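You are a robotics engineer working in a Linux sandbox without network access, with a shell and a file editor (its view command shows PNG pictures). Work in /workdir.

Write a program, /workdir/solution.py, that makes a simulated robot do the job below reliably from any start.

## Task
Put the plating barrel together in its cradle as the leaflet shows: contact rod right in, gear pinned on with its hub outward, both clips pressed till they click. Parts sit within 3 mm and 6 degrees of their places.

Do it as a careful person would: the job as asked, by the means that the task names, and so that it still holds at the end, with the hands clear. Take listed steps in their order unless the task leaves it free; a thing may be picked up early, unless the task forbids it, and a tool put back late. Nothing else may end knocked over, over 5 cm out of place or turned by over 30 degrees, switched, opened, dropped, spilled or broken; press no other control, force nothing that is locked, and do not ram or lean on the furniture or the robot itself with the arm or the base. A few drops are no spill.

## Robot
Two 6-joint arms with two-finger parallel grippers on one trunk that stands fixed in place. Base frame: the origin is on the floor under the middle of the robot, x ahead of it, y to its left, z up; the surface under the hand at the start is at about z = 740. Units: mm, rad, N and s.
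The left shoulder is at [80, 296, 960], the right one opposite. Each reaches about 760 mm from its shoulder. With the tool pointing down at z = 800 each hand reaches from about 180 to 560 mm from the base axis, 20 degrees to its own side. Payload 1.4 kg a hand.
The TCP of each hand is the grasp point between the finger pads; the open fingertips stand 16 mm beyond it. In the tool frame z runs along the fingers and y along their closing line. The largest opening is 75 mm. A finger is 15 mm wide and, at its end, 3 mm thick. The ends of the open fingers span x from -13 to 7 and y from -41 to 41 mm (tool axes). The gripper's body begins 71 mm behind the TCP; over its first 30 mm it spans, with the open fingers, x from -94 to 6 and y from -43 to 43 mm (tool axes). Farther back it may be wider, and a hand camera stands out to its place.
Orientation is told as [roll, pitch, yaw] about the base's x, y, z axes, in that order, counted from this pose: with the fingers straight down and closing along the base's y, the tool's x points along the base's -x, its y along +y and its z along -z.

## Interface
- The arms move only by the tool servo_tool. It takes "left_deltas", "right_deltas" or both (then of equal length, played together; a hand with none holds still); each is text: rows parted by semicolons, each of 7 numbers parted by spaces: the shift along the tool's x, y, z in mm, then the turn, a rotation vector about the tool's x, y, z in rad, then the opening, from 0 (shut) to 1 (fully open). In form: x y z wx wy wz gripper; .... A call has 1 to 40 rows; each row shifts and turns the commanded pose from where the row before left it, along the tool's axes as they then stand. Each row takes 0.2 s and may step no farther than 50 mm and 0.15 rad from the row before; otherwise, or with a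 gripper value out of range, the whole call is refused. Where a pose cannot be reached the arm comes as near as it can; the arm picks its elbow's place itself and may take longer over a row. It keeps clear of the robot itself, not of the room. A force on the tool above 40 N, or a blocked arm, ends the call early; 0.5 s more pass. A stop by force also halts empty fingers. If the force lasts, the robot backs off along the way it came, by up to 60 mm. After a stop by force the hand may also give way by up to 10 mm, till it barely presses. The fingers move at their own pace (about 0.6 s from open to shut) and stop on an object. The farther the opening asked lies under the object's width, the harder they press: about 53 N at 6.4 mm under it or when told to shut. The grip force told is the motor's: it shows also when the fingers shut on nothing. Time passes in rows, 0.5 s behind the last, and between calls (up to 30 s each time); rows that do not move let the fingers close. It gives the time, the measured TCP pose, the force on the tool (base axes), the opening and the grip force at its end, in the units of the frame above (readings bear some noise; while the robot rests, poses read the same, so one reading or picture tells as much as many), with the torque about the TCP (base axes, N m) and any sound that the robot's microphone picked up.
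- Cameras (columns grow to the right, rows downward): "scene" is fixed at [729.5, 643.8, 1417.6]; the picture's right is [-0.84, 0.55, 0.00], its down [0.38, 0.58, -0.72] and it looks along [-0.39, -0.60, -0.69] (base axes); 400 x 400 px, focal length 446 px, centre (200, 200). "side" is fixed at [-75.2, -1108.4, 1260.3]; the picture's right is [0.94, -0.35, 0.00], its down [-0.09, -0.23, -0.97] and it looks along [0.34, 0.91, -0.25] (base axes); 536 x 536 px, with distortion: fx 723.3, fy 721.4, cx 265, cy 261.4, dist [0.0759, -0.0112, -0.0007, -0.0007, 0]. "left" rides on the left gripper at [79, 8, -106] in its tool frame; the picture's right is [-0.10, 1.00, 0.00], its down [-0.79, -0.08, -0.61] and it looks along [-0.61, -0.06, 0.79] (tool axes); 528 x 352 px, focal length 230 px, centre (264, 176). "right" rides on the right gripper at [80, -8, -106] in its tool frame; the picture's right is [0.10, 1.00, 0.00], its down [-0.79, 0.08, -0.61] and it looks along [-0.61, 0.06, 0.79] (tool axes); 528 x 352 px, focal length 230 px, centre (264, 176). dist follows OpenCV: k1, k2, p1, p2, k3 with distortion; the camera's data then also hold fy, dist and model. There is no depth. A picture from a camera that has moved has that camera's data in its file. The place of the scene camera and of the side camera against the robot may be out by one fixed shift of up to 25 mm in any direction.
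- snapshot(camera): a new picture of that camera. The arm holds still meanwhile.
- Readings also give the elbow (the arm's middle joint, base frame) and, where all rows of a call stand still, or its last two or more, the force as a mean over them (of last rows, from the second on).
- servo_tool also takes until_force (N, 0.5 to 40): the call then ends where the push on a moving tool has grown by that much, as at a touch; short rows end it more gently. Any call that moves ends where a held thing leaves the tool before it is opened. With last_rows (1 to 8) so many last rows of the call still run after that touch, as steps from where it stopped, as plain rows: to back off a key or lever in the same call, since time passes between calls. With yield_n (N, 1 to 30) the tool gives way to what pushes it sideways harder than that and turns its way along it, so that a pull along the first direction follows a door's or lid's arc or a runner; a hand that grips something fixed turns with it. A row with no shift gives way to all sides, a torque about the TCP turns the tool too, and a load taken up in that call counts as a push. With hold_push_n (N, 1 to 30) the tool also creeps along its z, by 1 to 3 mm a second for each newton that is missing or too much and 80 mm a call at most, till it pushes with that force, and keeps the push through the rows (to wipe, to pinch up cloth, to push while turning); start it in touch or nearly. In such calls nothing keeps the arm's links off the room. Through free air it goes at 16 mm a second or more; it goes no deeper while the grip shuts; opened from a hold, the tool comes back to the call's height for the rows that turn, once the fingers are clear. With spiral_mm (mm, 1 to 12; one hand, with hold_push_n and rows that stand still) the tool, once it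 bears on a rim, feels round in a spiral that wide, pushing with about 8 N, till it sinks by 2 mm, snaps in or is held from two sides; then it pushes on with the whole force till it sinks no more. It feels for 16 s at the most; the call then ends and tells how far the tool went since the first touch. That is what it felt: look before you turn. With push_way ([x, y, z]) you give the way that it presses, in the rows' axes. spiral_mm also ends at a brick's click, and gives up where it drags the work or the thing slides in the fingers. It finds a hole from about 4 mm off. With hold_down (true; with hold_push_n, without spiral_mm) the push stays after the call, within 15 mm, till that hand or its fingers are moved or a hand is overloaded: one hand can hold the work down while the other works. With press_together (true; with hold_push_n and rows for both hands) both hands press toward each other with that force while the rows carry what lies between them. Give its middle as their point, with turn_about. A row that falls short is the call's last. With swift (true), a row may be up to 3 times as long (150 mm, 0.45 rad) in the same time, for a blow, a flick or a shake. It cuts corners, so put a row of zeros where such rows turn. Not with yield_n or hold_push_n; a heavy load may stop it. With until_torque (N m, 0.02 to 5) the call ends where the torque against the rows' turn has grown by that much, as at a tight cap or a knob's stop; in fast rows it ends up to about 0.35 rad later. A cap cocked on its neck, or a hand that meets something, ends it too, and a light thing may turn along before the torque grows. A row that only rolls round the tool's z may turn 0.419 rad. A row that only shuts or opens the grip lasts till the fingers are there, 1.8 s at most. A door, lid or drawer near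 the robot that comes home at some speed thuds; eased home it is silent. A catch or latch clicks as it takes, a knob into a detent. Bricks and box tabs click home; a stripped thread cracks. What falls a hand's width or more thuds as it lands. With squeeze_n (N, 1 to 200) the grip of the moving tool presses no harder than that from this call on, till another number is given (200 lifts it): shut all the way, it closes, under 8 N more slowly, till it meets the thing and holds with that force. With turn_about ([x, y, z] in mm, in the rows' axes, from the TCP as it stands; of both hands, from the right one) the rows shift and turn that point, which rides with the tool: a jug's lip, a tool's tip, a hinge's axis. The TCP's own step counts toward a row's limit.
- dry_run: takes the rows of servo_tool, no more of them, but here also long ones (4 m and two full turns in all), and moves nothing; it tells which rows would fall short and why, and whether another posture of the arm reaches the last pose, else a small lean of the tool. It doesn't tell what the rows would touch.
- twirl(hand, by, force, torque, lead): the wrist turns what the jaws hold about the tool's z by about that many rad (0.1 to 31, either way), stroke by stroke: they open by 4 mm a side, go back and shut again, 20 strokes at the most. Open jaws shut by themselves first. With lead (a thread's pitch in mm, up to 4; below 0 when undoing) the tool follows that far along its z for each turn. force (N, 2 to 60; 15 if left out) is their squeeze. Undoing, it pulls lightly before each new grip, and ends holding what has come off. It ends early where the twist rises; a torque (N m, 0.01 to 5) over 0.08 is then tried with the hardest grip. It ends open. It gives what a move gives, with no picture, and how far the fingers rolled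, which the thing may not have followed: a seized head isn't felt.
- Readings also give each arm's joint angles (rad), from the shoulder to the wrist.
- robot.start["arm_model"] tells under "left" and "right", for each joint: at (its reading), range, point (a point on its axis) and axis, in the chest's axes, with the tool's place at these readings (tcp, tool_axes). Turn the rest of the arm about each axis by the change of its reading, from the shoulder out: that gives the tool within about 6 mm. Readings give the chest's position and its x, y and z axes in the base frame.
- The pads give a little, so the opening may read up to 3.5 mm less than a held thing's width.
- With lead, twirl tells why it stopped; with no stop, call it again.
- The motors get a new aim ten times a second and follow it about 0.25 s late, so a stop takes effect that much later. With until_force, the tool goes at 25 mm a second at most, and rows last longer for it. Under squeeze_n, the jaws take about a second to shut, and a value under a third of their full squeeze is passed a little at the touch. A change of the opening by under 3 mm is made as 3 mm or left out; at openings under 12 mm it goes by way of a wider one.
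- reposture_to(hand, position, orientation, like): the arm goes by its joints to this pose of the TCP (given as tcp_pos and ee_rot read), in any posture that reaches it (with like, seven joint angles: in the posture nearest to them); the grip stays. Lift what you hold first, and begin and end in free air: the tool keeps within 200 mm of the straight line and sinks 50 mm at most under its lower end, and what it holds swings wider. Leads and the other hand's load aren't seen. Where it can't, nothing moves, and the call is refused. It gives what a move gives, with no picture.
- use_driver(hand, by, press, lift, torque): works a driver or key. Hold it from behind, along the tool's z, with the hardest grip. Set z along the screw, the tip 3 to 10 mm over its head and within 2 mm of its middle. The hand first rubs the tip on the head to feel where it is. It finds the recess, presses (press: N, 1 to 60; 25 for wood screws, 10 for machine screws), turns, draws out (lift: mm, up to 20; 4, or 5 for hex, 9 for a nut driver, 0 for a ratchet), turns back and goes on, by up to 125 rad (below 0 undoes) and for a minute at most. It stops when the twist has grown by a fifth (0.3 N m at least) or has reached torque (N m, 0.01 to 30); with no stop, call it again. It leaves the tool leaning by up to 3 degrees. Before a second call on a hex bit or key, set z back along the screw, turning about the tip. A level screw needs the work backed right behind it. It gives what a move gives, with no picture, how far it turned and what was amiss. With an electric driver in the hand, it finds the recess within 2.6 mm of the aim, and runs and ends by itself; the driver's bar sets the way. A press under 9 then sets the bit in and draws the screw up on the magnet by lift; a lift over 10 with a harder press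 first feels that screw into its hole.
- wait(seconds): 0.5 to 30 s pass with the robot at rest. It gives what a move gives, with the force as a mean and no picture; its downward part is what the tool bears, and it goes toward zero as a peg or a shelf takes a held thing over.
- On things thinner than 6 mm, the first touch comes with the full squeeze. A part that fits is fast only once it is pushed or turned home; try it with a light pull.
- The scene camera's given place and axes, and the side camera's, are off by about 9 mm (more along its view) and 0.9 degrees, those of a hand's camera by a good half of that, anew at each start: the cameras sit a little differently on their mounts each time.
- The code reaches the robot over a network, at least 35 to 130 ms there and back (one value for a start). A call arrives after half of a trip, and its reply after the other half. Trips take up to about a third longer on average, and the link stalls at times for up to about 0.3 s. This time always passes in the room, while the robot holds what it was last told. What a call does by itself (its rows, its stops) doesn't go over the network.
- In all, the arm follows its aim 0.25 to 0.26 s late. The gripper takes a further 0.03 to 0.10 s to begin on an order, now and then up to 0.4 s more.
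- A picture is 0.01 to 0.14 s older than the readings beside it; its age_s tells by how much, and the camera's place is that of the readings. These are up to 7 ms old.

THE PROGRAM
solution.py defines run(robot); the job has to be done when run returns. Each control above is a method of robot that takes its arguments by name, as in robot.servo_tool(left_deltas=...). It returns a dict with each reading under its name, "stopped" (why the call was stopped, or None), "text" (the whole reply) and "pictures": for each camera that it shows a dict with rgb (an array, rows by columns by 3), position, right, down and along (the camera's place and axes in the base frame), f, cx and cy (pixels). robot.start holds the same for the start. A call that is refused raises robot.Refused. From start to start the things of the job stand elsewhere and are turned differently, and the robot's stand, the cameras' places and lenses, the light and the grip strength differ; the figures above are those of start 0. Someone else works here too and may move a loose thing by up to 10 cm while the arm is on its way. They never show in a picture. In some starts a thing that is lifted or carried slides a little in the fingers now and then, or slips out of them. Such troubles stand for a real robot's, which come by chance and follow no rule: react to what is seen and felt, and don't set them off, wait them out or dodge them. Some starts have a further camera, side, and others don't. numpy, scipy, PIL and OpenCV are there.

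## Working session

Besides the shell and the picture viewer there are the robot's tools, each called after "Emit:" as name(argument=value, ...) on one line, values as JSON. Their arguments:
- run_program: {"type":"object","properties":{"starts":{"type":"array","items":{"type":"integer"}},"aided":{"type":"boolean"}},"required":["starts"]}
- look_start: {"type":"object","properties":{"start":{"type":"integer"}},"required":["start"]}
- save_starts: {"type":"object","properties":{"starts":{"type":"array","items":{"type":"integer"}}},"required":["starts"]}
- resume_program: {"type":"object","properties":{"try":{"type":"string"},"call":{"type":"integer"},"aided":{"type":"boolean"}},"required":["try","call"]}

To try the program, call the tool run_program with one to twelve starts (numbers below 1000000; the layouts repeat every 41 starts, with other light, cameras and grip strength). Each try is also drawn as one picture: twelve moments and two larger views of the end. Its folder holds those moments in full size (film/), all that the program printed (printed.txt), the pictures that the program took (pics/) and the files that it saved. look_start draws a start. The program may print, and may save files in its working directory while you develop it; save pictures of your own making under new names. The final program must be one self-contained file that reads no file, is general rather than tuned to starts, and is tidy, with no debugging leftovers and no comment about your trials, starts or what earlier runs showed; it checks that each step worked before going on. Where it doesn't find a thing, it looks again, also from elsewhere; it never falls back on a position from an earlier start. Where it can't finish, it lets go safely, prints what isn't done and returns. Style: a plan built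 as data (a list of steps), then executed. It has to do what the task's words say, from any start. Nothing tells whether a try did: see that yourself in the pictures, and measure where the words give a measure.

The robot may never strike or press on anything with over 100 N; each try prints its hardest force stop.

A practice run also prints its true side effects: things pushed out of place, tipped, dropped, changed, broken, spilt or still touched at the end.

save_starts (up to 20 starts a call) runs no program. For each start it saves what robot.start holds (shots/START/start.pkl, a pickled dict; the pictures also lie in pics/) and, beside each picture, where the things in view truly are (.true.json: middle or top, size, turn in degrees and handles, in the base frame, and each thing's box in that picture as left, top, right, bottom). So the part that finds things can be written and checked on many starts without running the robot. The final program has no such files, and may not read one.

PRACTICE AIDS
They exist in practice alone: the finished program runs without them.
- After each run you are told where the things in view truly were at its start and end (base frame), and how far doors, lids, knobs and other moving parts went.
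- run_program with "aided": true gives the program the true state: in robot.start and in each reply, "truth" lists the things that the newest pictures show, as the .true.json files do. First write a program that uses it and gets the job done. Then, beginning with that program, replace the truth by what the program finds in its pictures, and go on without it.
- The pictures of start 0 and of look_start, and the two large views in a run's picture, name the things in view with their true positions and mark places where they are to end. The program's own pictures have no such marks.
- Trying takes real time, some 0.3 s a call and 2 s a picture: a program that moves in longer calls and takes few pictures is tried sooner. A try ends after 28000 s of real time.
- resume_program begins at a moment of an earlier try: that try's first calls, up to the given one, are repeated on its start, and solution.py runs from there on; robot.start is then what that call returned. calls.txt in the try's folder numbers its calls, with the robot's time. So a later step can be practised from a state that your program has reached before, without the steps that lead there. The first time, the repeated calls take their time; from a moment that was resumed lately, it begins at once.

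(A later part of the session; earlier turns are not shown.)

```bash
cd /workdir; ls src dev; wc -l src/*.py; cat src/g_look.py
```

```text
dev:
__pycache__
cal.py
cal4.pkl
cal_drum.py
cal_drum0.py
cal_grip.py
cal_grip2.py
cal_grip3.py
cu.py
drum1.pkl
dump.py
dx_left.pkl
dx_right.pkl
env.py
fake.py
fake2.py
find.py
g0.pkl
g1.pkl
kin.py
lab.py
layouts.py
mk.sh
mm.py
mont.py
mt3.pkl
ov.py
own.pkl
pshape.py
rec.py
roc.py
rodmove.py
rp.py
shapes.py
sm.sh
solution_031.py
src_013
src_014
src_015
src_016
src_022
src_023
src_024
src_027
src_028
src_030
src_031
sub.py
t1.py
t10.py
t11.py
t12.py
t13.py
t14.py
t15.py
t16.py
t17.py
t18.py
t19.py
t2.py
t20.py
t21.py
t22.py
t23.py
t24.py
t25.py
t26.py
t27.py
t28.py
t29.py
t3.py
t30.py
t31.py
t32.py
t33.py
t34.py
t35.py
t36.py
t37.py
t38.py
t39.py
t4.py
t40.py
t41.py
t42.py
t43.py
t44.py
t45.py
t46.py
t47.py
t48.py
t49.py
t5.py
t50.py
t51.py
t52.py
t53.py
t6.py
t60.py
t7.py
t70.py
t71.py
t72.py
t73.py
t74.py
t75.py
t8.py
t9.py
tb.py
told.py
tr.py
vis.py
x1.py
x2.py
x3.py
x4.py
x5.py
x6.py

src:
a_geometry.py
b_vision.py
c_arms.py
d_shapes.py
d_things.py
e_motion.py
f_sight.py
g_look.py
h_plan.py
i_handle.py
j_assemble.py
   204 src/a_geometry.py
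   261 src/b_vision.py
   144 src/c_arms.py
   144 src/d_shapes.py
   196 src/d_things.py
   183 src/e_motion.py
   157 src/f_sight.py
   301 src/g_look.py
   178 src/h_plan.py
   216 src/i_handle.py
   397 src/j_assemble.py
  2381 total


def from_above(steepness):
    return lambda directions: -np.abs(directions[:, 2] - steepness)


class Looker(Mover):
    """Finds the drum, by it the errors of the arms and of their cameras, and then the loose parts."""

    def __init__(self, robot):
        super().__init__(robot)
        self.sights = [Sight(arm, robot.start["pictures"][hand]) for hand, arm in self.arms.items()]
        self.drum, self.hints = None, []
        unknown = blocks(((200, 1200), (-900, 900), (TABLE, TABLE + 130)))
        unknown.solid([(x, y, z) for x, z in ((510, TABLE), (1200, TABLE), (1200, 1660)) for y in (-900, 900)])
        self.fixtures["unknown"] = (unknown, HERE)

    def snap(self, arm):
        return Sight(arm, self.robot.snapshot(camera=arm.hand)["pictures"][arm.hand])

    def in_the_way(self, but=()):
        """The things that are known well enough to count as covers."""
        fixed = [each for name, each in self.fixtures.items() if name not in ("robot", "unknown", *but)]
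        return fixed + [(thing.kind.shape, thing.pose) for thing in self.things
                        if thing.trust > 0.2 and thing.state != "held" and thing not in but]

    def vantages(self, arm, target, distances, margin, count=1500):
        """Free postures in which the hand's camera has the target clear of the fingers, and the camera's poses."""
        draw = self.random.uniform
        turns = (spin(2, draw(-np.pi, np.pi, count)) @ spin(0, self.random.normal(0, 0.35, count))
                 @ spin(1, draw(-0.9, 0.7, count)) @ DOWN @ arm.mount)
        rays = unit(np.c_[draw(-0.25, 0.25, count), draw(-0.42, -0.2, count), np.ones(count)])
        turns[:, :3, 3] = target
        cameras = turns @ shift(-rays * draw(*distances, (count, 1)))
        postures, reach = arm.reach(cameras @ inv(arm.mount))
        good = (reach > 0.12) & (postures[:, 2] > STRETCHED)
        good[good] = self.room(arm, postures[good], 75, alone=not self.other(arm).thing) > margin
        return postures[good], cameras[good]

    def take(self, arm):
        """Make way for this arm, unless the other is at work."""
        if not self.other(arm).thing:
            self.park(self.other(arm))

    def look_at(self, target, distances, liking, but=()):
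        """Take a picture of the target with a free hand; liking rates the directions from the target to the camera."""
        blockers, choices = self.in_the_way(but), []
        blockers += [(gripper_shape(arm.side, arm.width), arm.tool()) for arm in self.arms.values() if arm.thing]
        for arm in [arm for arm in self.arms.values() if not arm.thing]:
            postures, cameras = self.vantages(arm, target, distances, 24)
            merits = (liking(unit(cameras[:, :3, 3] - target)) + self.random.normal(0, 0.04, len(cameras))
                      - 0.06 * np.abs(postures - arm.posture).max(1)
                      + 0.1 * arm.side * np.tanh((target[1] - self.drum[1, 3]) / 100))
            choices += [(merits[k], arm, postures[k], cameras[k, :3, 3]) for k in np.argsort(-merits)[:60]]
        unblocked = ((arm, posture) for _, arm, posture, eye in sorted(choices, key=lambda choice: -choice[0])
                     if not any(shape.hides(put(inv(pose), eye), put(inv(pose), target[None]))[0]
                                for shape, pose in blockers))
        for arm, posture in itertools.islice(unblocked, 3):
            self.take(arm)
            arm.opening = 75
            with suppress(NoWay):
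                self.travel(arm, posture)
                return self.snap(arm)
        return self.look_at(target, 1.3 * np.array(distances), liking, but) if distances[0] < 250 else None

    # ---- the drum and the arms' errors

    def seat_camera(self, arm):
        """Where the camera sits on the hand, from the fingers in its pictures."""
        pictures = [s.picture for s in self.sights if s.arm is arm and s.width > 74]
        edges = gripper_shape(arm.side, 75)
        edges.solids = []
        nominal = inv(nominal_mount(arm.side))
        moves = shift(*combos(np.arange(-12, 12.1, 1.5), np.arange(-12, 12.1, 1.5), np.arange(-21, 22, 3)))
        guesses = [inv(arm.mount)] + pictures[-1].search(edges, nominal, moves, keep=2)
        prior = sure(8, 8, 8, 0.008, 0.008, 0.008)
        fits = [Fit(edges, pictures, (), guess, nominal, prior, BLURS) for guess in guesses]
        arm.mount = inv(max(fits, key=lambda fit: fit.quality).pose)

    def spot_drum(self, sight, places, reach):
        prior = sure(*[reach] * 3, *[reach / 600] * 3)
        fit = max((sight.fit(DRUM, place, sight.covers(), prior, reach, (4, *BLURS)) for place in places),
                  key=lambda fit: fit.quality * min(1, fit.amount / 100))
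        if fit.quality > 0.37 and fit.amount > 100:
            sight.drum = fit
        return sight.drum

    def calibrate(self):
        """The drum's place and the arms' errors that best explain all sights of the drum."""
        groups = []
        for arm in self.arms.values():
            seen = [s for s in self.sights if s.arm is arm and s.drum]
            spread = [np.linalg.inv(s.drum.information + sure(*[9] * 3, *[0.05] * 3))
                      + np.diag(np.square([0.4] * 3 + [0.002] * 3)) for s in seen]
            groups.append((arm, np.array([s.posture for s in seen]), np.array([s.drum.pose for s in seen]), spread))

        def unpack(x):
            return shift(x[36], x[37], TABLE + 68) @ spin(2, x[38]), x[:36].reshape(2, 18) * Arm.DOUBT

        def misses(x):
            drum, errors = unpack(x)
            out = [x[:36]]
            for (arm, postures, views, spread), e in zip(groups, errors):
                if len(views):
                    miss = untwist(inv(arm.frames(postures, e)[-1] @ arm.mount @ views) @ drum)
                    out.append(np.linalg.solve(np.linalg.cholesky(spread), miss[..., None]).ravel())
            return np.concatenate(out)

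        guess = np.r_[np.concatenate([arm.errors / Arm.DOUBT for arm in self.arms.values()]), self.drum[:2, 3], 0]
        self.drum, errors = unpack(least_squares(misses, guess, loss="soft_l1", f_scale=2.5, x_scale="jac").x)
        for arm, e in zip(self.arms.values(), errors):
            arm.errors = e
        self.fixtures.update(drum=(DRUM, self.drum), jig=(JIG, self.drum))

    def find_drum(self):
        middle = (490, 50, TABLE + 68)
        places = shift(*combos((-95, 0, 95), (-100, 0, 100), [0])) @ shift(middle)
        for attempt in range(6):
            arm = self.arms[HANDS[attempt % 2]]
            postures, cameras = self.vantages(arm, middle, (340, 400), 40)
            steep = unit(cameras[:, :3, 3] - middle)[:, 2]
            self.take(arm)
            self.travel(arm, postures[np.argmax(steep - 0.15 * np.abs(postures - arm.posture).max(1))], 40)
            sight = self.snap(arm)
            self.sights.append(sight)
            self.seat_camera(arm)
            if self.spot_drum(sight, places, 60):
                self.drum = sight.camera @ sight.drum.pose
                self.calibrate()
                unknown = blocks(((-300, 600), (-900, 900), (-68, 22)))
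                behind = ((130, -68), (325, 200), (600, 200), (600, -68))
                unknown.solid([(x, y, z) for x, z in behind for y in (-330, 330)])
                self.fixtures["unknown"] = (unknown, self.drum)
                return
        raise Trouble("the drum was not found")

    def learn_arm(self, arm, wanted=7):
        """Look at the drum in very different postures."""
        self.take(arm)
        for _ in range(wanted + 5):
            seen = [s.posture for s in self.sights if s.arm is arm and s.drum]
            if len(seen) >= wanted:
                break
            margin = 25 if len(seen) > 2 else 45
            postures, _ = self.vantages(arm, self.drum[:3, 3], (210, 330), margin)
            changes = (postures[:, None] - np.array(seen or [arm.posture])) * [3, 2, 2, 1, 1.5, 0.7]
            novelty = np.minimum(np.linalg.norm(changes, axis=2).min(1), 2.2) * bool(seen)
            effort = np.abs(postures - arm.posture).max(1)
            self.travel(arm, postures[np.argmax(novelty - 0.35 * effort)], margin)
            self.sights.append(self.snap(arm))
            if not seen:
                self.seat_camera(arm)
            if self.spot_drum(self.sights[-1], [self.drum], 20 if len(seen) > 2 else 45):
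                self.calibrate()
        if len(seen) < 4:
            raise Trouble(f"the {arm.hand} camera did not show the drum")
        self.seat_camera(arm)
        self.calibrate()
        self.learn_cast(arm)

    def learn_cast(self, arm):
        """The chroma that this camera gives to the lit parts of the drum."""
        points, samples = put(self.drum, np.c_[tuple(combos(range(-21, 22, 7), range(-66, 67, 6), (0, 20, 45)))]), []
        for sight in self.sights:
            if sight.arm is arm and sight.drum:
                pixels = sight.picture.project(put(inv(sight.camera), points[sight.shows(points, sight.covers())]))
                light = sight.picture.at(sight.picture.rgb, pixels).max(1)
                lit = pixels[(light > np.median(light)) & (light < 245)]
                samples.append(sight.picture.at(sight.picture.chroma, lit))
        arm.cast = tuple(np.median(np.vstack(samples), 0))

    def find_leaflet(self):
        """The leaflet is only an obstacle. Without a clear sight of it, all the room behind the drum counts as one."""
        x, y, yaw = combos(np.arange(125, 200, 4), np.arange(-130, 131, 5), np.arange(-5, 6) * DEG)
        poses, marks, total = self.drum @ shift(x, y, -68) @ spin(2, yaw), 0, 0
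        for sight in self.sights:
            back = inv(sight.camera)
            points, _, normals, weights = sight.picture.outline(LEAFLET, back @ poses[len(poses) // 2],
                                                                sight.covers(self.in_the_way()))
            if len(points) > 10:
                marks += weights.sum() * sight.picture.agreement(sight.picture.project(put(back @ poses, points)),
                                                                 normals, weights, 2.5)
                total += weights.sum()
        if np.max(marks) > 0.3 * total:
            self.fixtures["leaflet"] = (LEAFLET, poses[np.argmax(marks)])
        else:
            behind = Shape(8.0)
            behind.solid(put(poses[np.abs(x - 145) < 2], np.vstack(LEAFLET.hulls)).reshape(-1, 3).round())
            self.fixtures["leaflet"] = (behind, HERE)

    # ---- the loose parts

    def on_table(self, point):
        x, y, _ = put(inv(self.drum), point)
        return -200 < x < 400 and -560 < y < 340

    def scan(self, sight, kinds):
        """Bring the places of the loose parts of these kinds up to date from one picture."""
        for kind in kinds:
            things = [thing for thing in self.things if thing.kind is kind and thing.state == "loose"]
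            covers = sight.covers(self.in_the_way(things), 2.0) if things else None
            for thing in things:
                if thing.pose is not None and sight.distance(thing.middle) < 330:
                    mark, pose = sight.find_again(thing, covers, 5)
                    if mark > FAIR:
                        self.note(thing, sight, mark, pose)
                    elif sight.shows(put(thing.pose, kind.marks), covers).mean() > 0.8:
                        thing.trust *= 0.4
            for patch in sight.leads(kind, covers) if things else ():
                place = sight.on_level(patch, TABLE + 10).mean(0)
                known = any(thing.sight is sight and sight.explains(kind, thing.pose, patch) > 0.6 for thing in things)
                if known and sight.distance(place) > 250 or not self.on_table(place):
                    continue
                mark, pose = sight.recognise(kind, kind.rests[0], patch, covers)
                if mark and kind.holder and things[0].moved:
                    mark *= gap(pose, self.fixtures.get(kind.name + " holder", (None, pose))[1])[0] < 15
                for rest in (*kind.rests[1:], *kind.falls) if any(thing.upset for thing in things) else ():
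                    other, lying = sight.recognise(kind, rest, patch, covers, True)
                    if other > 1.15 * mark:
                        mark, pose = other / 1.1, lying
                if mark > FAIR:
                    near = [thing for thing in things if thing.pose is not None
                            and np.linalg.norm(thing.middle - put(pose, kind.middle)) < 0.45 * kind.size]
                    self.note(min(near or things, key=lambda thing: thing.trust), sight, mark, pose, True)
                elif mark > FAINT and not known:
                    self.hints.append((mark, kind, place))

    def note(self, thing, sight, mark, pose, rival=False):
        trust = mark * min(1, 240 / sight.distance(pose[:3, 3])) ** 0.5
        if trust > thing.trust * (1 if rival or thing.sight is sight else 0.85):
            thing.pose, thing.trust, thing.sight = pose, trust, sight
            kind = thing.kind
            if kind.holder and abs(pose[2, 3] - TABLE - kind.rests[0][2, 3]) < 3.5 and not thing.moved:
                self.fixtures[kind.name + " holder"] = (kind.holder, pose)

    def search(self, missing, near=None, looks=16):
        """Look over the table, first around the place given and by turns at hints, while missing() lists any kinds."""
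        spots = put(self.drum, np.c_[tuple(combos(range(-165, 300, 25), range(-480, 320, 25), [-58]))])
        centre, width = (put(self.drum, (0, -50, 0)), (170, 270)) if near is None else (near, (110, 110))
        unseen = 1 / (1 + (((spots - centre)[:, :2] / width) ** 2).sum(1)) ** 2
        unseen[clearance(spots[:, None], 0, [(*self.fixtures[name], 0) for name in ("drum", "leaflet")]) < 8] = 0
        close, visited = np.linalg.norm(spots[:, None] - spots, axis=2) < 110, []
        for look in range(looks):
            if not missing():
                break
            best = np.argmax((close @ unseen) * (unseen > 0.3 * unseen.max()))
            hints = [(mark, place) for mark, kind, place in self.hints
                     if kind in missing() and all(np.linalg.norm(place - other) > 40 for other in visited)]
            if hints and look % 2 == (near is None):
                visited.append(max(hints, key=lambda hint: hint[0])[1])
                sight = self.look_at(visited[-1], (160, 230), from_above(0.92))
            else:
                sight = self.look_at(spots[best], (220, 300), from_above(0.95))
                unseen[close[best]] *= 0.8 if sight else 0.2
            if sight:
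                self.scan(sight, KINDS)
                rays = spots - sight.camera[:3, 3]
                plain = (np.linalg.norm(rays, axis=1) < 380) & (unit(rays)[:, 2] < -0.6)
                unseen[plain & sight.shows(spots, sight.covers(self.in_the_way(), 6))] *= 0.12
        self.hints.clear()

    def survey(self):
        self.find_drum()
        for arm in self.arms.values():
            self.learn_arm(arm)
        self.find_leaflet()
        self.sights.clear()
        self.search(lambda: [thing.kind for thing in self.things if thing.trust < FAIR], looks=10)
        del self.fixtures["unknown"]

    def locate(self, kind):
        """A loose part of this kind, freshly seen from close by."""
        things = [thing for thing in self.things if thing.kind is kind and thing.state == "loose"]

        def likeliest():
            return max(things, key=lambda thing: thing.trust)

        def missing():
            return [kind] * int(likeliest().trust < 0.15)

        for _ in range(6):
            if missing():
                lost = likeliest()
                lost.upset = True
                self.search(missing, None if lost.pose is None else lost.middle)
            if missing():
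                break
            thing, reach = likeliest(), 120 + 0.5 * kind.size
            self.hints.clear()
            steepness = 0.75 if kind is BAFFLE else 0.92
            sight = self.look_at(thing.middle, (reach, reach + 50), from_above(steepness), things)
            if sight:
                for each in things:
                    each.trust = min(each.trust, FAIR)
                self.scan(sight, [kind] + [other for other in KINDS if other is not kind])
                if likeliest().sight is sight and likeliest().trust > FAIR:
                    thing = likeliest()
                    thing.pose = sight.tell_apart(kind, thing.pose, sight.covers(self.in_the_way([thing])))
                    return thing
            thing.trust *= 0.75
        raise Trouble(f"the {kind.name} was not found")
```

```bash
cd /workdir; cat src/j_assemble.py
```

```text
# ---------------------------------------------------------------- putting parts in

@dataclass(eq=False)
class Course:
    """The straight way on which a hand brings what it holds, or its fingertips, to a step's seat."""

    arm: Arm
    step: Step
    seat: np.ndarray          # where the held frame ends, in the drum's frame
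    tip: np.ndarray           # the point that leads, in the held frame
    drum: np.ndarray          # the drum's pose as this hand last saw it
    known: np.ndarray = None  # and what is known of that
    watched: bool = False     # whether the other hand has seen it
    aside: np.ndarray = 0.0   # how far beside the way it feels
    told: float = 0.0         # the depth last commanded

    def tool(self, depth):
        return self.drum @ shift(self.aside - np.multiply.outer(depth, self.step.way)) @ self.seat @ inv(self.arm.held)

    @property
    def point(self):
        return put(self.arm.held, self.tip)

    @property
    def way(self):
        return self.drum[:3, :3] @ self.step.way

    @property
    def reached(self):
        return (put(self.tool(0), self.point) - put(self.arm.tool(), self.point)) @ self.way

    @property
    def push(self):
        return -self.arm.force @ self.way

    @property
    def strain(self):
        """The push, and how far the hand trails its command, in one figure."""
        return self.push + 0.5 * (self.reached - self.told + self.arm.trim[:3] @ self.way)


class Assembler(Handler):
    TRIES = 14
    GRAIN = sure(0.3, 0.3, 0.3, 0.003, 0.003, 0.003)       # no picture tells a pose more finely
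    DEPTH = sure(0.1, 0.1, 2.5, 0.015, 0.015, 0.001)       # nor this finely along its line of sight
    ENOUGH = 1.3                                           # the doubt with which a tip is brought to its mouth
    PERCHED = shift(3, 0, 7.5) @ spin(0, [0.11, -0.11])    # how the drum sits when one end has caught on the cradle
    FEELERS = ((1, 0), (-1, 0), (0, 1), (0, -1), (2, 0), (-2, 0), (0, 2), (0, -2), (1, 1), (-1, -1), (-1, 1), (1, -1))

    def __init__(self, robot):
        super().__init__(robot)
        self.done = {}

    def see_drum(self, sight, step):
        """The drum's frame as this picture shows it, and what is known of that."""
        held = [(arm.thing.kind.shape, arm.tool() @ arm.held) for arm in self.arms.values() if arm.thing]
        held += [(gripper_shape(arm.side, arm.width), arm.tool()) for arm in self.arms.values() if arm is not sight.arm]
        covers = sight.covers(self.in_the_way(["drum"]) + held, 0.8)
        drum, known = self.drum, sure(2, 2, 2, 0.01, 0.01, 0.01)
        for move, reach, prior, least in ((HERE, 4, known, 0.27), (HERE, 12, known / 6, 0.31),
                                          *((move, 10, known / 25, 0.36) for move in self.PERCHED)):
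            fit = sight.fit(DRUM, self.drum @ move, covers, prior, reach)
            if fit.quality > least and fit.amount > 7 * reach:
                drum, known = sight.camera @ fit.pose, prior + chained(fit.information, self.GRAIN)
                break
        return self.by_ribs(sight, step, drum, held) if step.clicks else drum, known

    def by_ribs(self, sight, step, drum, held):
        """Shift the drum's frame till a clip's seat lies between the door's ribs, seen by where their red ends."""
        x, y, side = combos(np.arange(-20, 21, 2), RIBS, (-1, 1))
        facing = side * (put(inv(drum), sight.camera[:3, 3])[1] - y) > 0
        edges, outward = put(drum, np.c_[x, y + 1.4 * side, 58.2 - 2 * facing]), np.outer(side, drum[:3, 1])
        clips = [(CLIP.shape, drum @ inv(self.drum) @ thing.pose) for done, thing in self.done.items() if done.clicks]
        seen = sight.shows(edges + outward, sight.covers(held + clips, 1.2))
        weights = seen * np.where(y * step.seat[1, 3] > 0, 1, 0.15)
        shifts = np.arange(-5, 5.1, 0.2)

        def redness(out):
            points = put(inv(sight.camera), edges + out * outward + shifts[:, None, None] * drum[:3, 1])
            return sight.picture.at(sight.picture.chroma[..., 0], sight.picture.project(points)).clip(max=0.7) @ weights

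        fall = (redness(-0.9) - redness(0.9)) / max(weights.sum(), 12)
        peak = np.maximum(0, fall - 0.6 * fall.max())
        return drum @ shift(0, shifts @ peak / peak.sum(), 0) if fall.max() > 0.08 else drum

    def watch(self, course):
        """Let the other hand see, from two sides, how the held part stands to the drum; corrects both by that."""
        arm, step, kind = course.arm, course.step, course.arm.thing.kind
        part = first = inv(course.drum) @ arm.tool() @ arm.held
        hold, frame_known = self.hold(arm, 2.5, 0.035), turned(course.known, part)
        known = chained(hold, frame_known)
        target, closing = put(arm.tool() @ arm.held, kind.tip), arm.tool()[:3, 1]
        taken = []

        def liking(directions):
            if taken:
                return -((directions @ np.transpose(taken)) ** 2).max(1) - 0.5 * (directions @ step.way) ** 2
            return np.abs(directions @ closing) + 0.4 * np.minimum(directions[:, 2], 0.5)

        for _ in range(4):
            if len(taken) > 1 and doubt(known, kind.tip, step.way @ part[:3, :3]) < self.ENOUGH:
                break
            sight = self.look_at(target, (170, 270), liking)
            if sight is None:
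                break
            drum, unsure = self.see_drum(sight, step)
            view = inv(sight.camera) @ drum @ part
            unsure = chained(turned(unsure, part), turned(self.DEPTH, inv(sightline(put(view, kind.middle))) @ view))
            others = [(shape, drum @ inv(self.drum) @ pose) for shape, pose in self.in_the_way()]
            covers = sight.covers(others + [(gripper_shape(arm.side, arm.width), drum @ part @ inv(arm.held))], 1.5)
            mark, fit, prior = self.fit_held(sight, arm, view, covers, known, unsure)
            if mark > 0.25:
                if prior is not known:
                    hold = self.hold(arm, 5, 0.15)
                part = part @ twist(np.linalg.solve(prior, chained(prior, unsure) @ untwist(inv(view) @ fit.pose)))
                known = prior + chained(fit.information, unsure, self.GRAIN)
                taken.append(unit(sight.camera[:3, 3] - target))
        arm.held = arm.held @ twist(np.linalg.solve(hold, chained(hold, frame_known) @ untwist(inv(first) @ part)))
        course.drum = arm.tool() @ arm.held @ inv(part)
        self.park(self.other(arm))

    def measure(self, course):
        """Bring the hold and the drum's pose up to date with the hand's own camera; false if that leaves doubt."""
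        sight, thing = self.snap(course.arm), course.arm.thing
        steady = thing and thing.kind.plain and self.see_held(sight)
        course.drum, course.known = self.see_drum(sight, course.step)
        mouth = put(course.seat, course.tip) - course.step.entry * course.step.way
        return steady and doubt(course.known, mouth, course.step.way) < self.ENOUGH

    def move(self, course, depth, tries=0, *free):
        course.told = depth
        if tries:
            self.aim(course.arm, course.tool(depth), course.point, tries, *free)
        else:
            self.glide(course.arm, course.tool(depth), rest=0)

    def line_up(self, course, short, doubtful):
        """Measure close before the mouth, and come into line with it."""
        arm, step = course.arm, course.step
        self.move(course, step.entry + 13, 1)
        course.watched = not self.measure(course) or doubtful
        if course.watched:
            self.watch(course)
        tools = course.tool(np.linspace(short, step.entry, 3))
        postures = arm.reach(self.drum @ inv(course.drum) @ tools)[0]
        room = self.room(arm, postures, arm.width, but=[arm.thing], alone=True)
        if arm.reach(tools)[1].min() < 0.02 or room.min() < -4:
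            raise Trouble(f"the {step.kind.name} cannot be put in as it sits in the fingers")
        if not course.watched:
            self.move(course, step.entry + 7, 2, course.way, 2)
            course.drum, course.known = self.see_drum(self.snap(arm), step)
        self.move(course, step.entry + 5.5, 4, course.way, 2)

    def advance(self, course, end):
        """Go on in strides to a depth, unless something holds the hand up or pushes it aside; gives the way left."""
        arm, step = course.arm, course.step
        while course.reached > end:
            guided = course.reached < step.entry - step.throat
            self.move(course, course.told - (np.clip(course.reached - end, 2.5, 8) if guided else 2.5))
            inside = course.reached < step.entry - 3
            if course.strain > (10.5 if guided else 7):
                break
            miss = self.miss(arm, course.tool(course.told), course.point, course.way)
            if inside and np.linalg.norm(miss) > 3.8 + guided:
                break
            self.correct(arm, course.tool(course.told), course.point, miss, 1.8 * inside)
        return course.reached - end

    def bear(self, course, force):
        """Push along the way, from where the hand has got to."""
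        arm = course.arm
        goal = arm.pressing(course.tool(course.reached), course.point, force * course.way)
        self.follow(arm, thread([arm.aimed, goal.clip(LOW + 0.01, HIGH - 0.01)], ease(2)), rest=0)

    def push_home(self, course):
        """Push with the step's force; false if a click was due and did not come."""
        step = course.step
        if step.clicks:
            if not course.watched:
                self.measure(course)
            self.move(course, 4, 4, course.way, 2)
            self.advance(course, 2)
        for force in np.arange(4, step.force + 5, 2.5):
            if course.push > step.force or course.reached < -12 or step.clicks and self.clicked:
                break
            self.bear(course, force)
        self.relax(course.arm)
        return self.clicked or not step.clicks

    def rub(self, course):
        """Rub a plate that is held up to and fro along its slot; true if it then sinks."""
        before, swing = course.reached, np.outer(np.sin(np.arange(1, 13) * np.pi / 6), course.drum[:3, 0])
        for reach in (3, 4.5, -6):
            self.follow(course.arm, course.arm.reach(shift(reach * swing) @ course.tool(course.told))[0], rest=0)
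            if course.reached < before - 2:
                return True
            if np.linalg.norm(self.miss(course.arm, course.tool(course.told), course.point, course.way)) > 5:
                break
        return False

    def feel_in(self, course, short, tries):
        """Advance to the seat and push the part home, or stop short of it; wherever it is held up, try to the side."""
        step, stuck, self.clicked = course.step, np.inf, False
        near, near_enough = np.minimum((4, 9), step.entry / 3)
        while self.advance(course, short + near) > near_enough - near or not (short or self.push_home(course)):
            if step.slotted and self.rub(course):
                continue
            if max(course.reached, 0) < stuck - 3.5:
                stuck = max(course.reached, 0)
                x, y = step.plays[int(stuck < step.entry - 4.5)]
                feelers = dict.fromkeys((i * x, j * y) for i, j in self.FEELERS)
                untried = [course.aside + a * EX + b * np.cross(EX, step.way) for a, b in feelers if a or b][:tries]
            if not untried:
                return False
            course.aside = untried.pop(0)
            self.move(course, stuck + 5.5, 1, course.way)
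        return True

    def in_line(self, course):
        """Whether the hand's camera shows the part on the line of its slot, and not beside it."""
        part = inv(self.see_drum(self.snap(course.arm), course.step)[0]) @ course.arm.tool() @ course.arm.held
        return abs(put(part, course.step.kind.heel[0])[1] - course.seat[1, 3]) < 3.2

    def put_in(self, arm, step, seat, short):
        """Bring the held part to its seat, or as near as its grip allows, and let go."""
        course, hover = Course(arm, step, seat, step.kind.tip, self.drum), step.entry + self.HOVER
        self.travel(arm, arm.reach(course.tool(hover))[0])
        for attempt in range(3):
            course.aside, arm.way_out = np.zeros(3), course.tool(hover)
            self.line_up(course, short, attempt > 0)
            if self.feel_in(course, short, 6 + 3 * attempt) and (not step.slotted or self.in_line(course)):
                arm.way_out = course.tool(max(short + 32, min(step.entry, 45)))
                self.let_go(arm, "placed", 1.0)
                return
            arm.trim = np.zeros(6)
            self.move(course, step.entry + 9)
        raise Trouble(f"the {step.kind.name} would not go in")

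    def inspect(self, step, thing):
        """Look at a part that was put in; gives its pose in the drum's frame, or None if it is not seen there."""
        kind = step.kind
        highest = put(self.drum @ step.seat, np.vstack(kind.shape.hulls))[:, 2].max()
        top = np.r_[put(self.drum @ step.seat, kind.heel[0])[:2], highest + 2]
        sight = self.look_at(top, (150, 200), lambda directions: np.abs(directions) @ step.view, [thing])
        if sight is None:
            return None
        drum = self.see_drum(sight, step)[0]
        others = [(DRUM, drum)] + [(other.kind.shape, drum @ inv(self.drum) @ other.pose)
                                   for other in self.done.values() if other is not thing]
        covers, back = sight.covers(others, -0.3), inv(sight.camera) @ drum
        prior = turned(sure(*(0.9 + 3 * np.abs(step.way)), 0.03, 0.03, 0.03), frame(step.seat[:3, :3], np.zeros(3)))
        guesses = [shift(-depth * step.way) @ step.seat for depth in np.arange(0, min(step.entry + 5, 64), 3.0)]
        views = list(back @ np.array(guesses + [step.seat @ move for move in step.ajar]))
        if step.ajar:
            x, y, yaw = combos(np.arange(-24, 25, 2), np.arange(-36, 37, 2), np.arange(-30, 31, 2) * DEG)
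            on_top = back @ shift(-step.entry * step.way) @ step.seat
            slides = on_top @ shift(x, y, 0) @ spin(2, yaw) @ inv(on_top)
            views += sight.picture.search(kind.shape, on_top, slides, covers, 2.5)
        fits = [Fit(kind.shape, sight.picture, covers, view, view, prior, (2, 1.2, 0.7, 0.5)) for view in views]
        marks = np.array([sight.rate(kind, fit, covers) * (1.1 if fit is fits[0] else 1) for fit in fits])
        paints = [sight.paint(kind, fit.pose, covers)[0] if step.ajar else 1 for fit in fits]
        return inv(back) @ fits[np.argmax(marks * paints)].pose if marks.max() > 0.2 else None

    def press(self, step, thing, depth):
        """Push a part home with the fingertips."""
        heel, opening = step.kind.heel
        rolls, leans = combos(np.arange(24) * 15 * DEG, np.arange(-42, 73, 6) * DEG)
        facing = frame(np.c_[EX, np.cross(step.way, EX), step.way], put(step.seat, heel))
        seats = facing @ spin(2, rolls) @ spin(1, -leans)
        holds = shift(np.where(leans > 0, 7.0, -6.5) * np.minimum(1, np.abs(leans) / 0.1), 0, 16.2)
        stations = shift(-np.outer([0, depth + 4, depth + self.HOVER], step.way))
        ways = self.drum @ stations @ (seats @ inv(holds))[:, None]
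        merits = [self.fitness(arm, ways, np.full(len(ways), opening), [thing], ["drum"]) - np.abs(leans - 0.2)
                  for arm in self.arms.values()]
        hand, k = np.unravel_index(np.argmax(merits), (2, len(ways)))
        if merits[hand][k] == -np.inf:
            raise Trouble(f"no hand can press the {step.kind.name}")
        arm = self.arms[HANDS[hand]]
        course = Course(arm, step, seats[k], np.zeros(3), self.drum)
        self.take(arm)
        arm.opening, arm.held = opening, holds[k]
        arm.way_out = course.tool(depth + self.HOVER)
        self.travel(arm, arm.reach(arm.way_out)[0])
        self.measure(course)
        self.move(course, depth + 6, 3)
        self.advance(course, 3)
        self.push_home(course)
        self.back_out(arm)

    def settle(self, step, thing):
        """See that a part that was put in is home. If it isn't, press it, or else leave it to be taken anew."""
        pressed = missed = 0
        for _ in range(6):
            if step.clicks and self.clicked:
                return
            pose = self.inspect(step, thing)
            if pose is None:
                missed += 1
                if missed > 1 and not thing.trust:
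                    break
                continue
            thing.pose, thing.trust = self.drum @ pose, 1.0
            points = np.vstack(step.kind.shape.hulls)
            off = put(step.seat, points) - put(pose, points)
            depths = off @ step.way - 0.9 * bool(pressed)
            ajar = np.linalg.norm(np.cross(off.mean(0), step.way)) > 3
            tilt = np.linalg.norm(np.cross(untwist(pose @ inv(step.seat))[3:], step.way))
            if depths.mean() < 1.9 and depths.max() < 3.3 and tilt < 0.09 and not ajar and (pressed or not step.clicks):
                return
            if pressed == 3 or ajar and (step.ajar or step.clicks):
                break
            if depths.mean() > 1 or step.clicks:
                self.press(step, thing, depths.max())
                pressed += 1
        if pose is None:
            thing.state, thing.trust, thing.pose = "loose", 0.0, None if thing.trust else thing.pose
        elif step.way[2]:
            thing.state, thing.trust, thing.lift = "loose", 0.4, max(LIFT, step.entry + 15)
        raise Trouble(f"the {step.kind.name} is not in its place")

    def bring(self, step, thing):
        """Put a loose part in; or, where no grip suits that, bring it to a better place on the table."""
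        choice, direct = self.choose(thing, step)
        if choice.merit == -np.inf or choice.merit < -2 - thing.rakings and thing.height < 35:
            self.rake(thing)
            return
        self.take_up(thing, choice)
        if choice.then:
            self.pass_on(thing, choice)
            choice = choice.then
        if direct:
            self.put_in(choice.arm, step, choice.goal, step.kind.shorts[choice.grip])
        else:
            thing.detours += 1
            self.set_down(choice.arm, choice.goal)
            thing.shunned = 0.0

    def carry_out(self, step):
        thing = None
        for _ in range(self.TRIES):
            try:
                for arm in self.arms.values():
                    if arm.thing:
                        self.put_away(arm)
                if thing is None or thing.state != "placed":
                    thing = self.locate(step.kind)
                    self.bring(step, thing)
                if thing.state == "placed":
                    self.settle(step, thing)
                    self.done[step] = thing
                    return
            except TROUBLES as trouble:
                print(f"{step.name}: {trouble}")
                self.recover()
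        raise Trouble(f"gave up on the {step.kind.name}")

    def recheck(self, step):
        """See that a part is still home now that all the others are in, and press it home again if it isn't."""
        thing = self.done.pop(step)
        for _ in range(3):
            try:
                self.settle(step, thing)
                self.done[step] = thing
                return
            except TROUBLES as trouble:
                print(f"{step.name}: {trouble}")
                self.recover()

    def finish(self):
        """Set down what is still held and take the hands away."""
        for arm in self.arms.values():
            for _ in range(2):
                try:
                    if arm.thing:
                        self.put_away(arm)
                    self.park(arm)
                    break
                except TROUBLES as trouble:
                    print(trouble)
                    self.recover()


def run(robot):
    assembler = Assembler(robot)
    try:
        assembler.survey()
        for step in PLAN:
            assembler.carry_out(step)
        for step in RECHECKS:
            assembler.recheck(step)
    except TROUBLES as trouble:
        print(trouble)
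    assembler.finish()
    undone = [step.name for step in PLAN if step not in assembler.done]
    print("Not done: " + "; ".join(undone) if undone else "The barrel is put together.")
```

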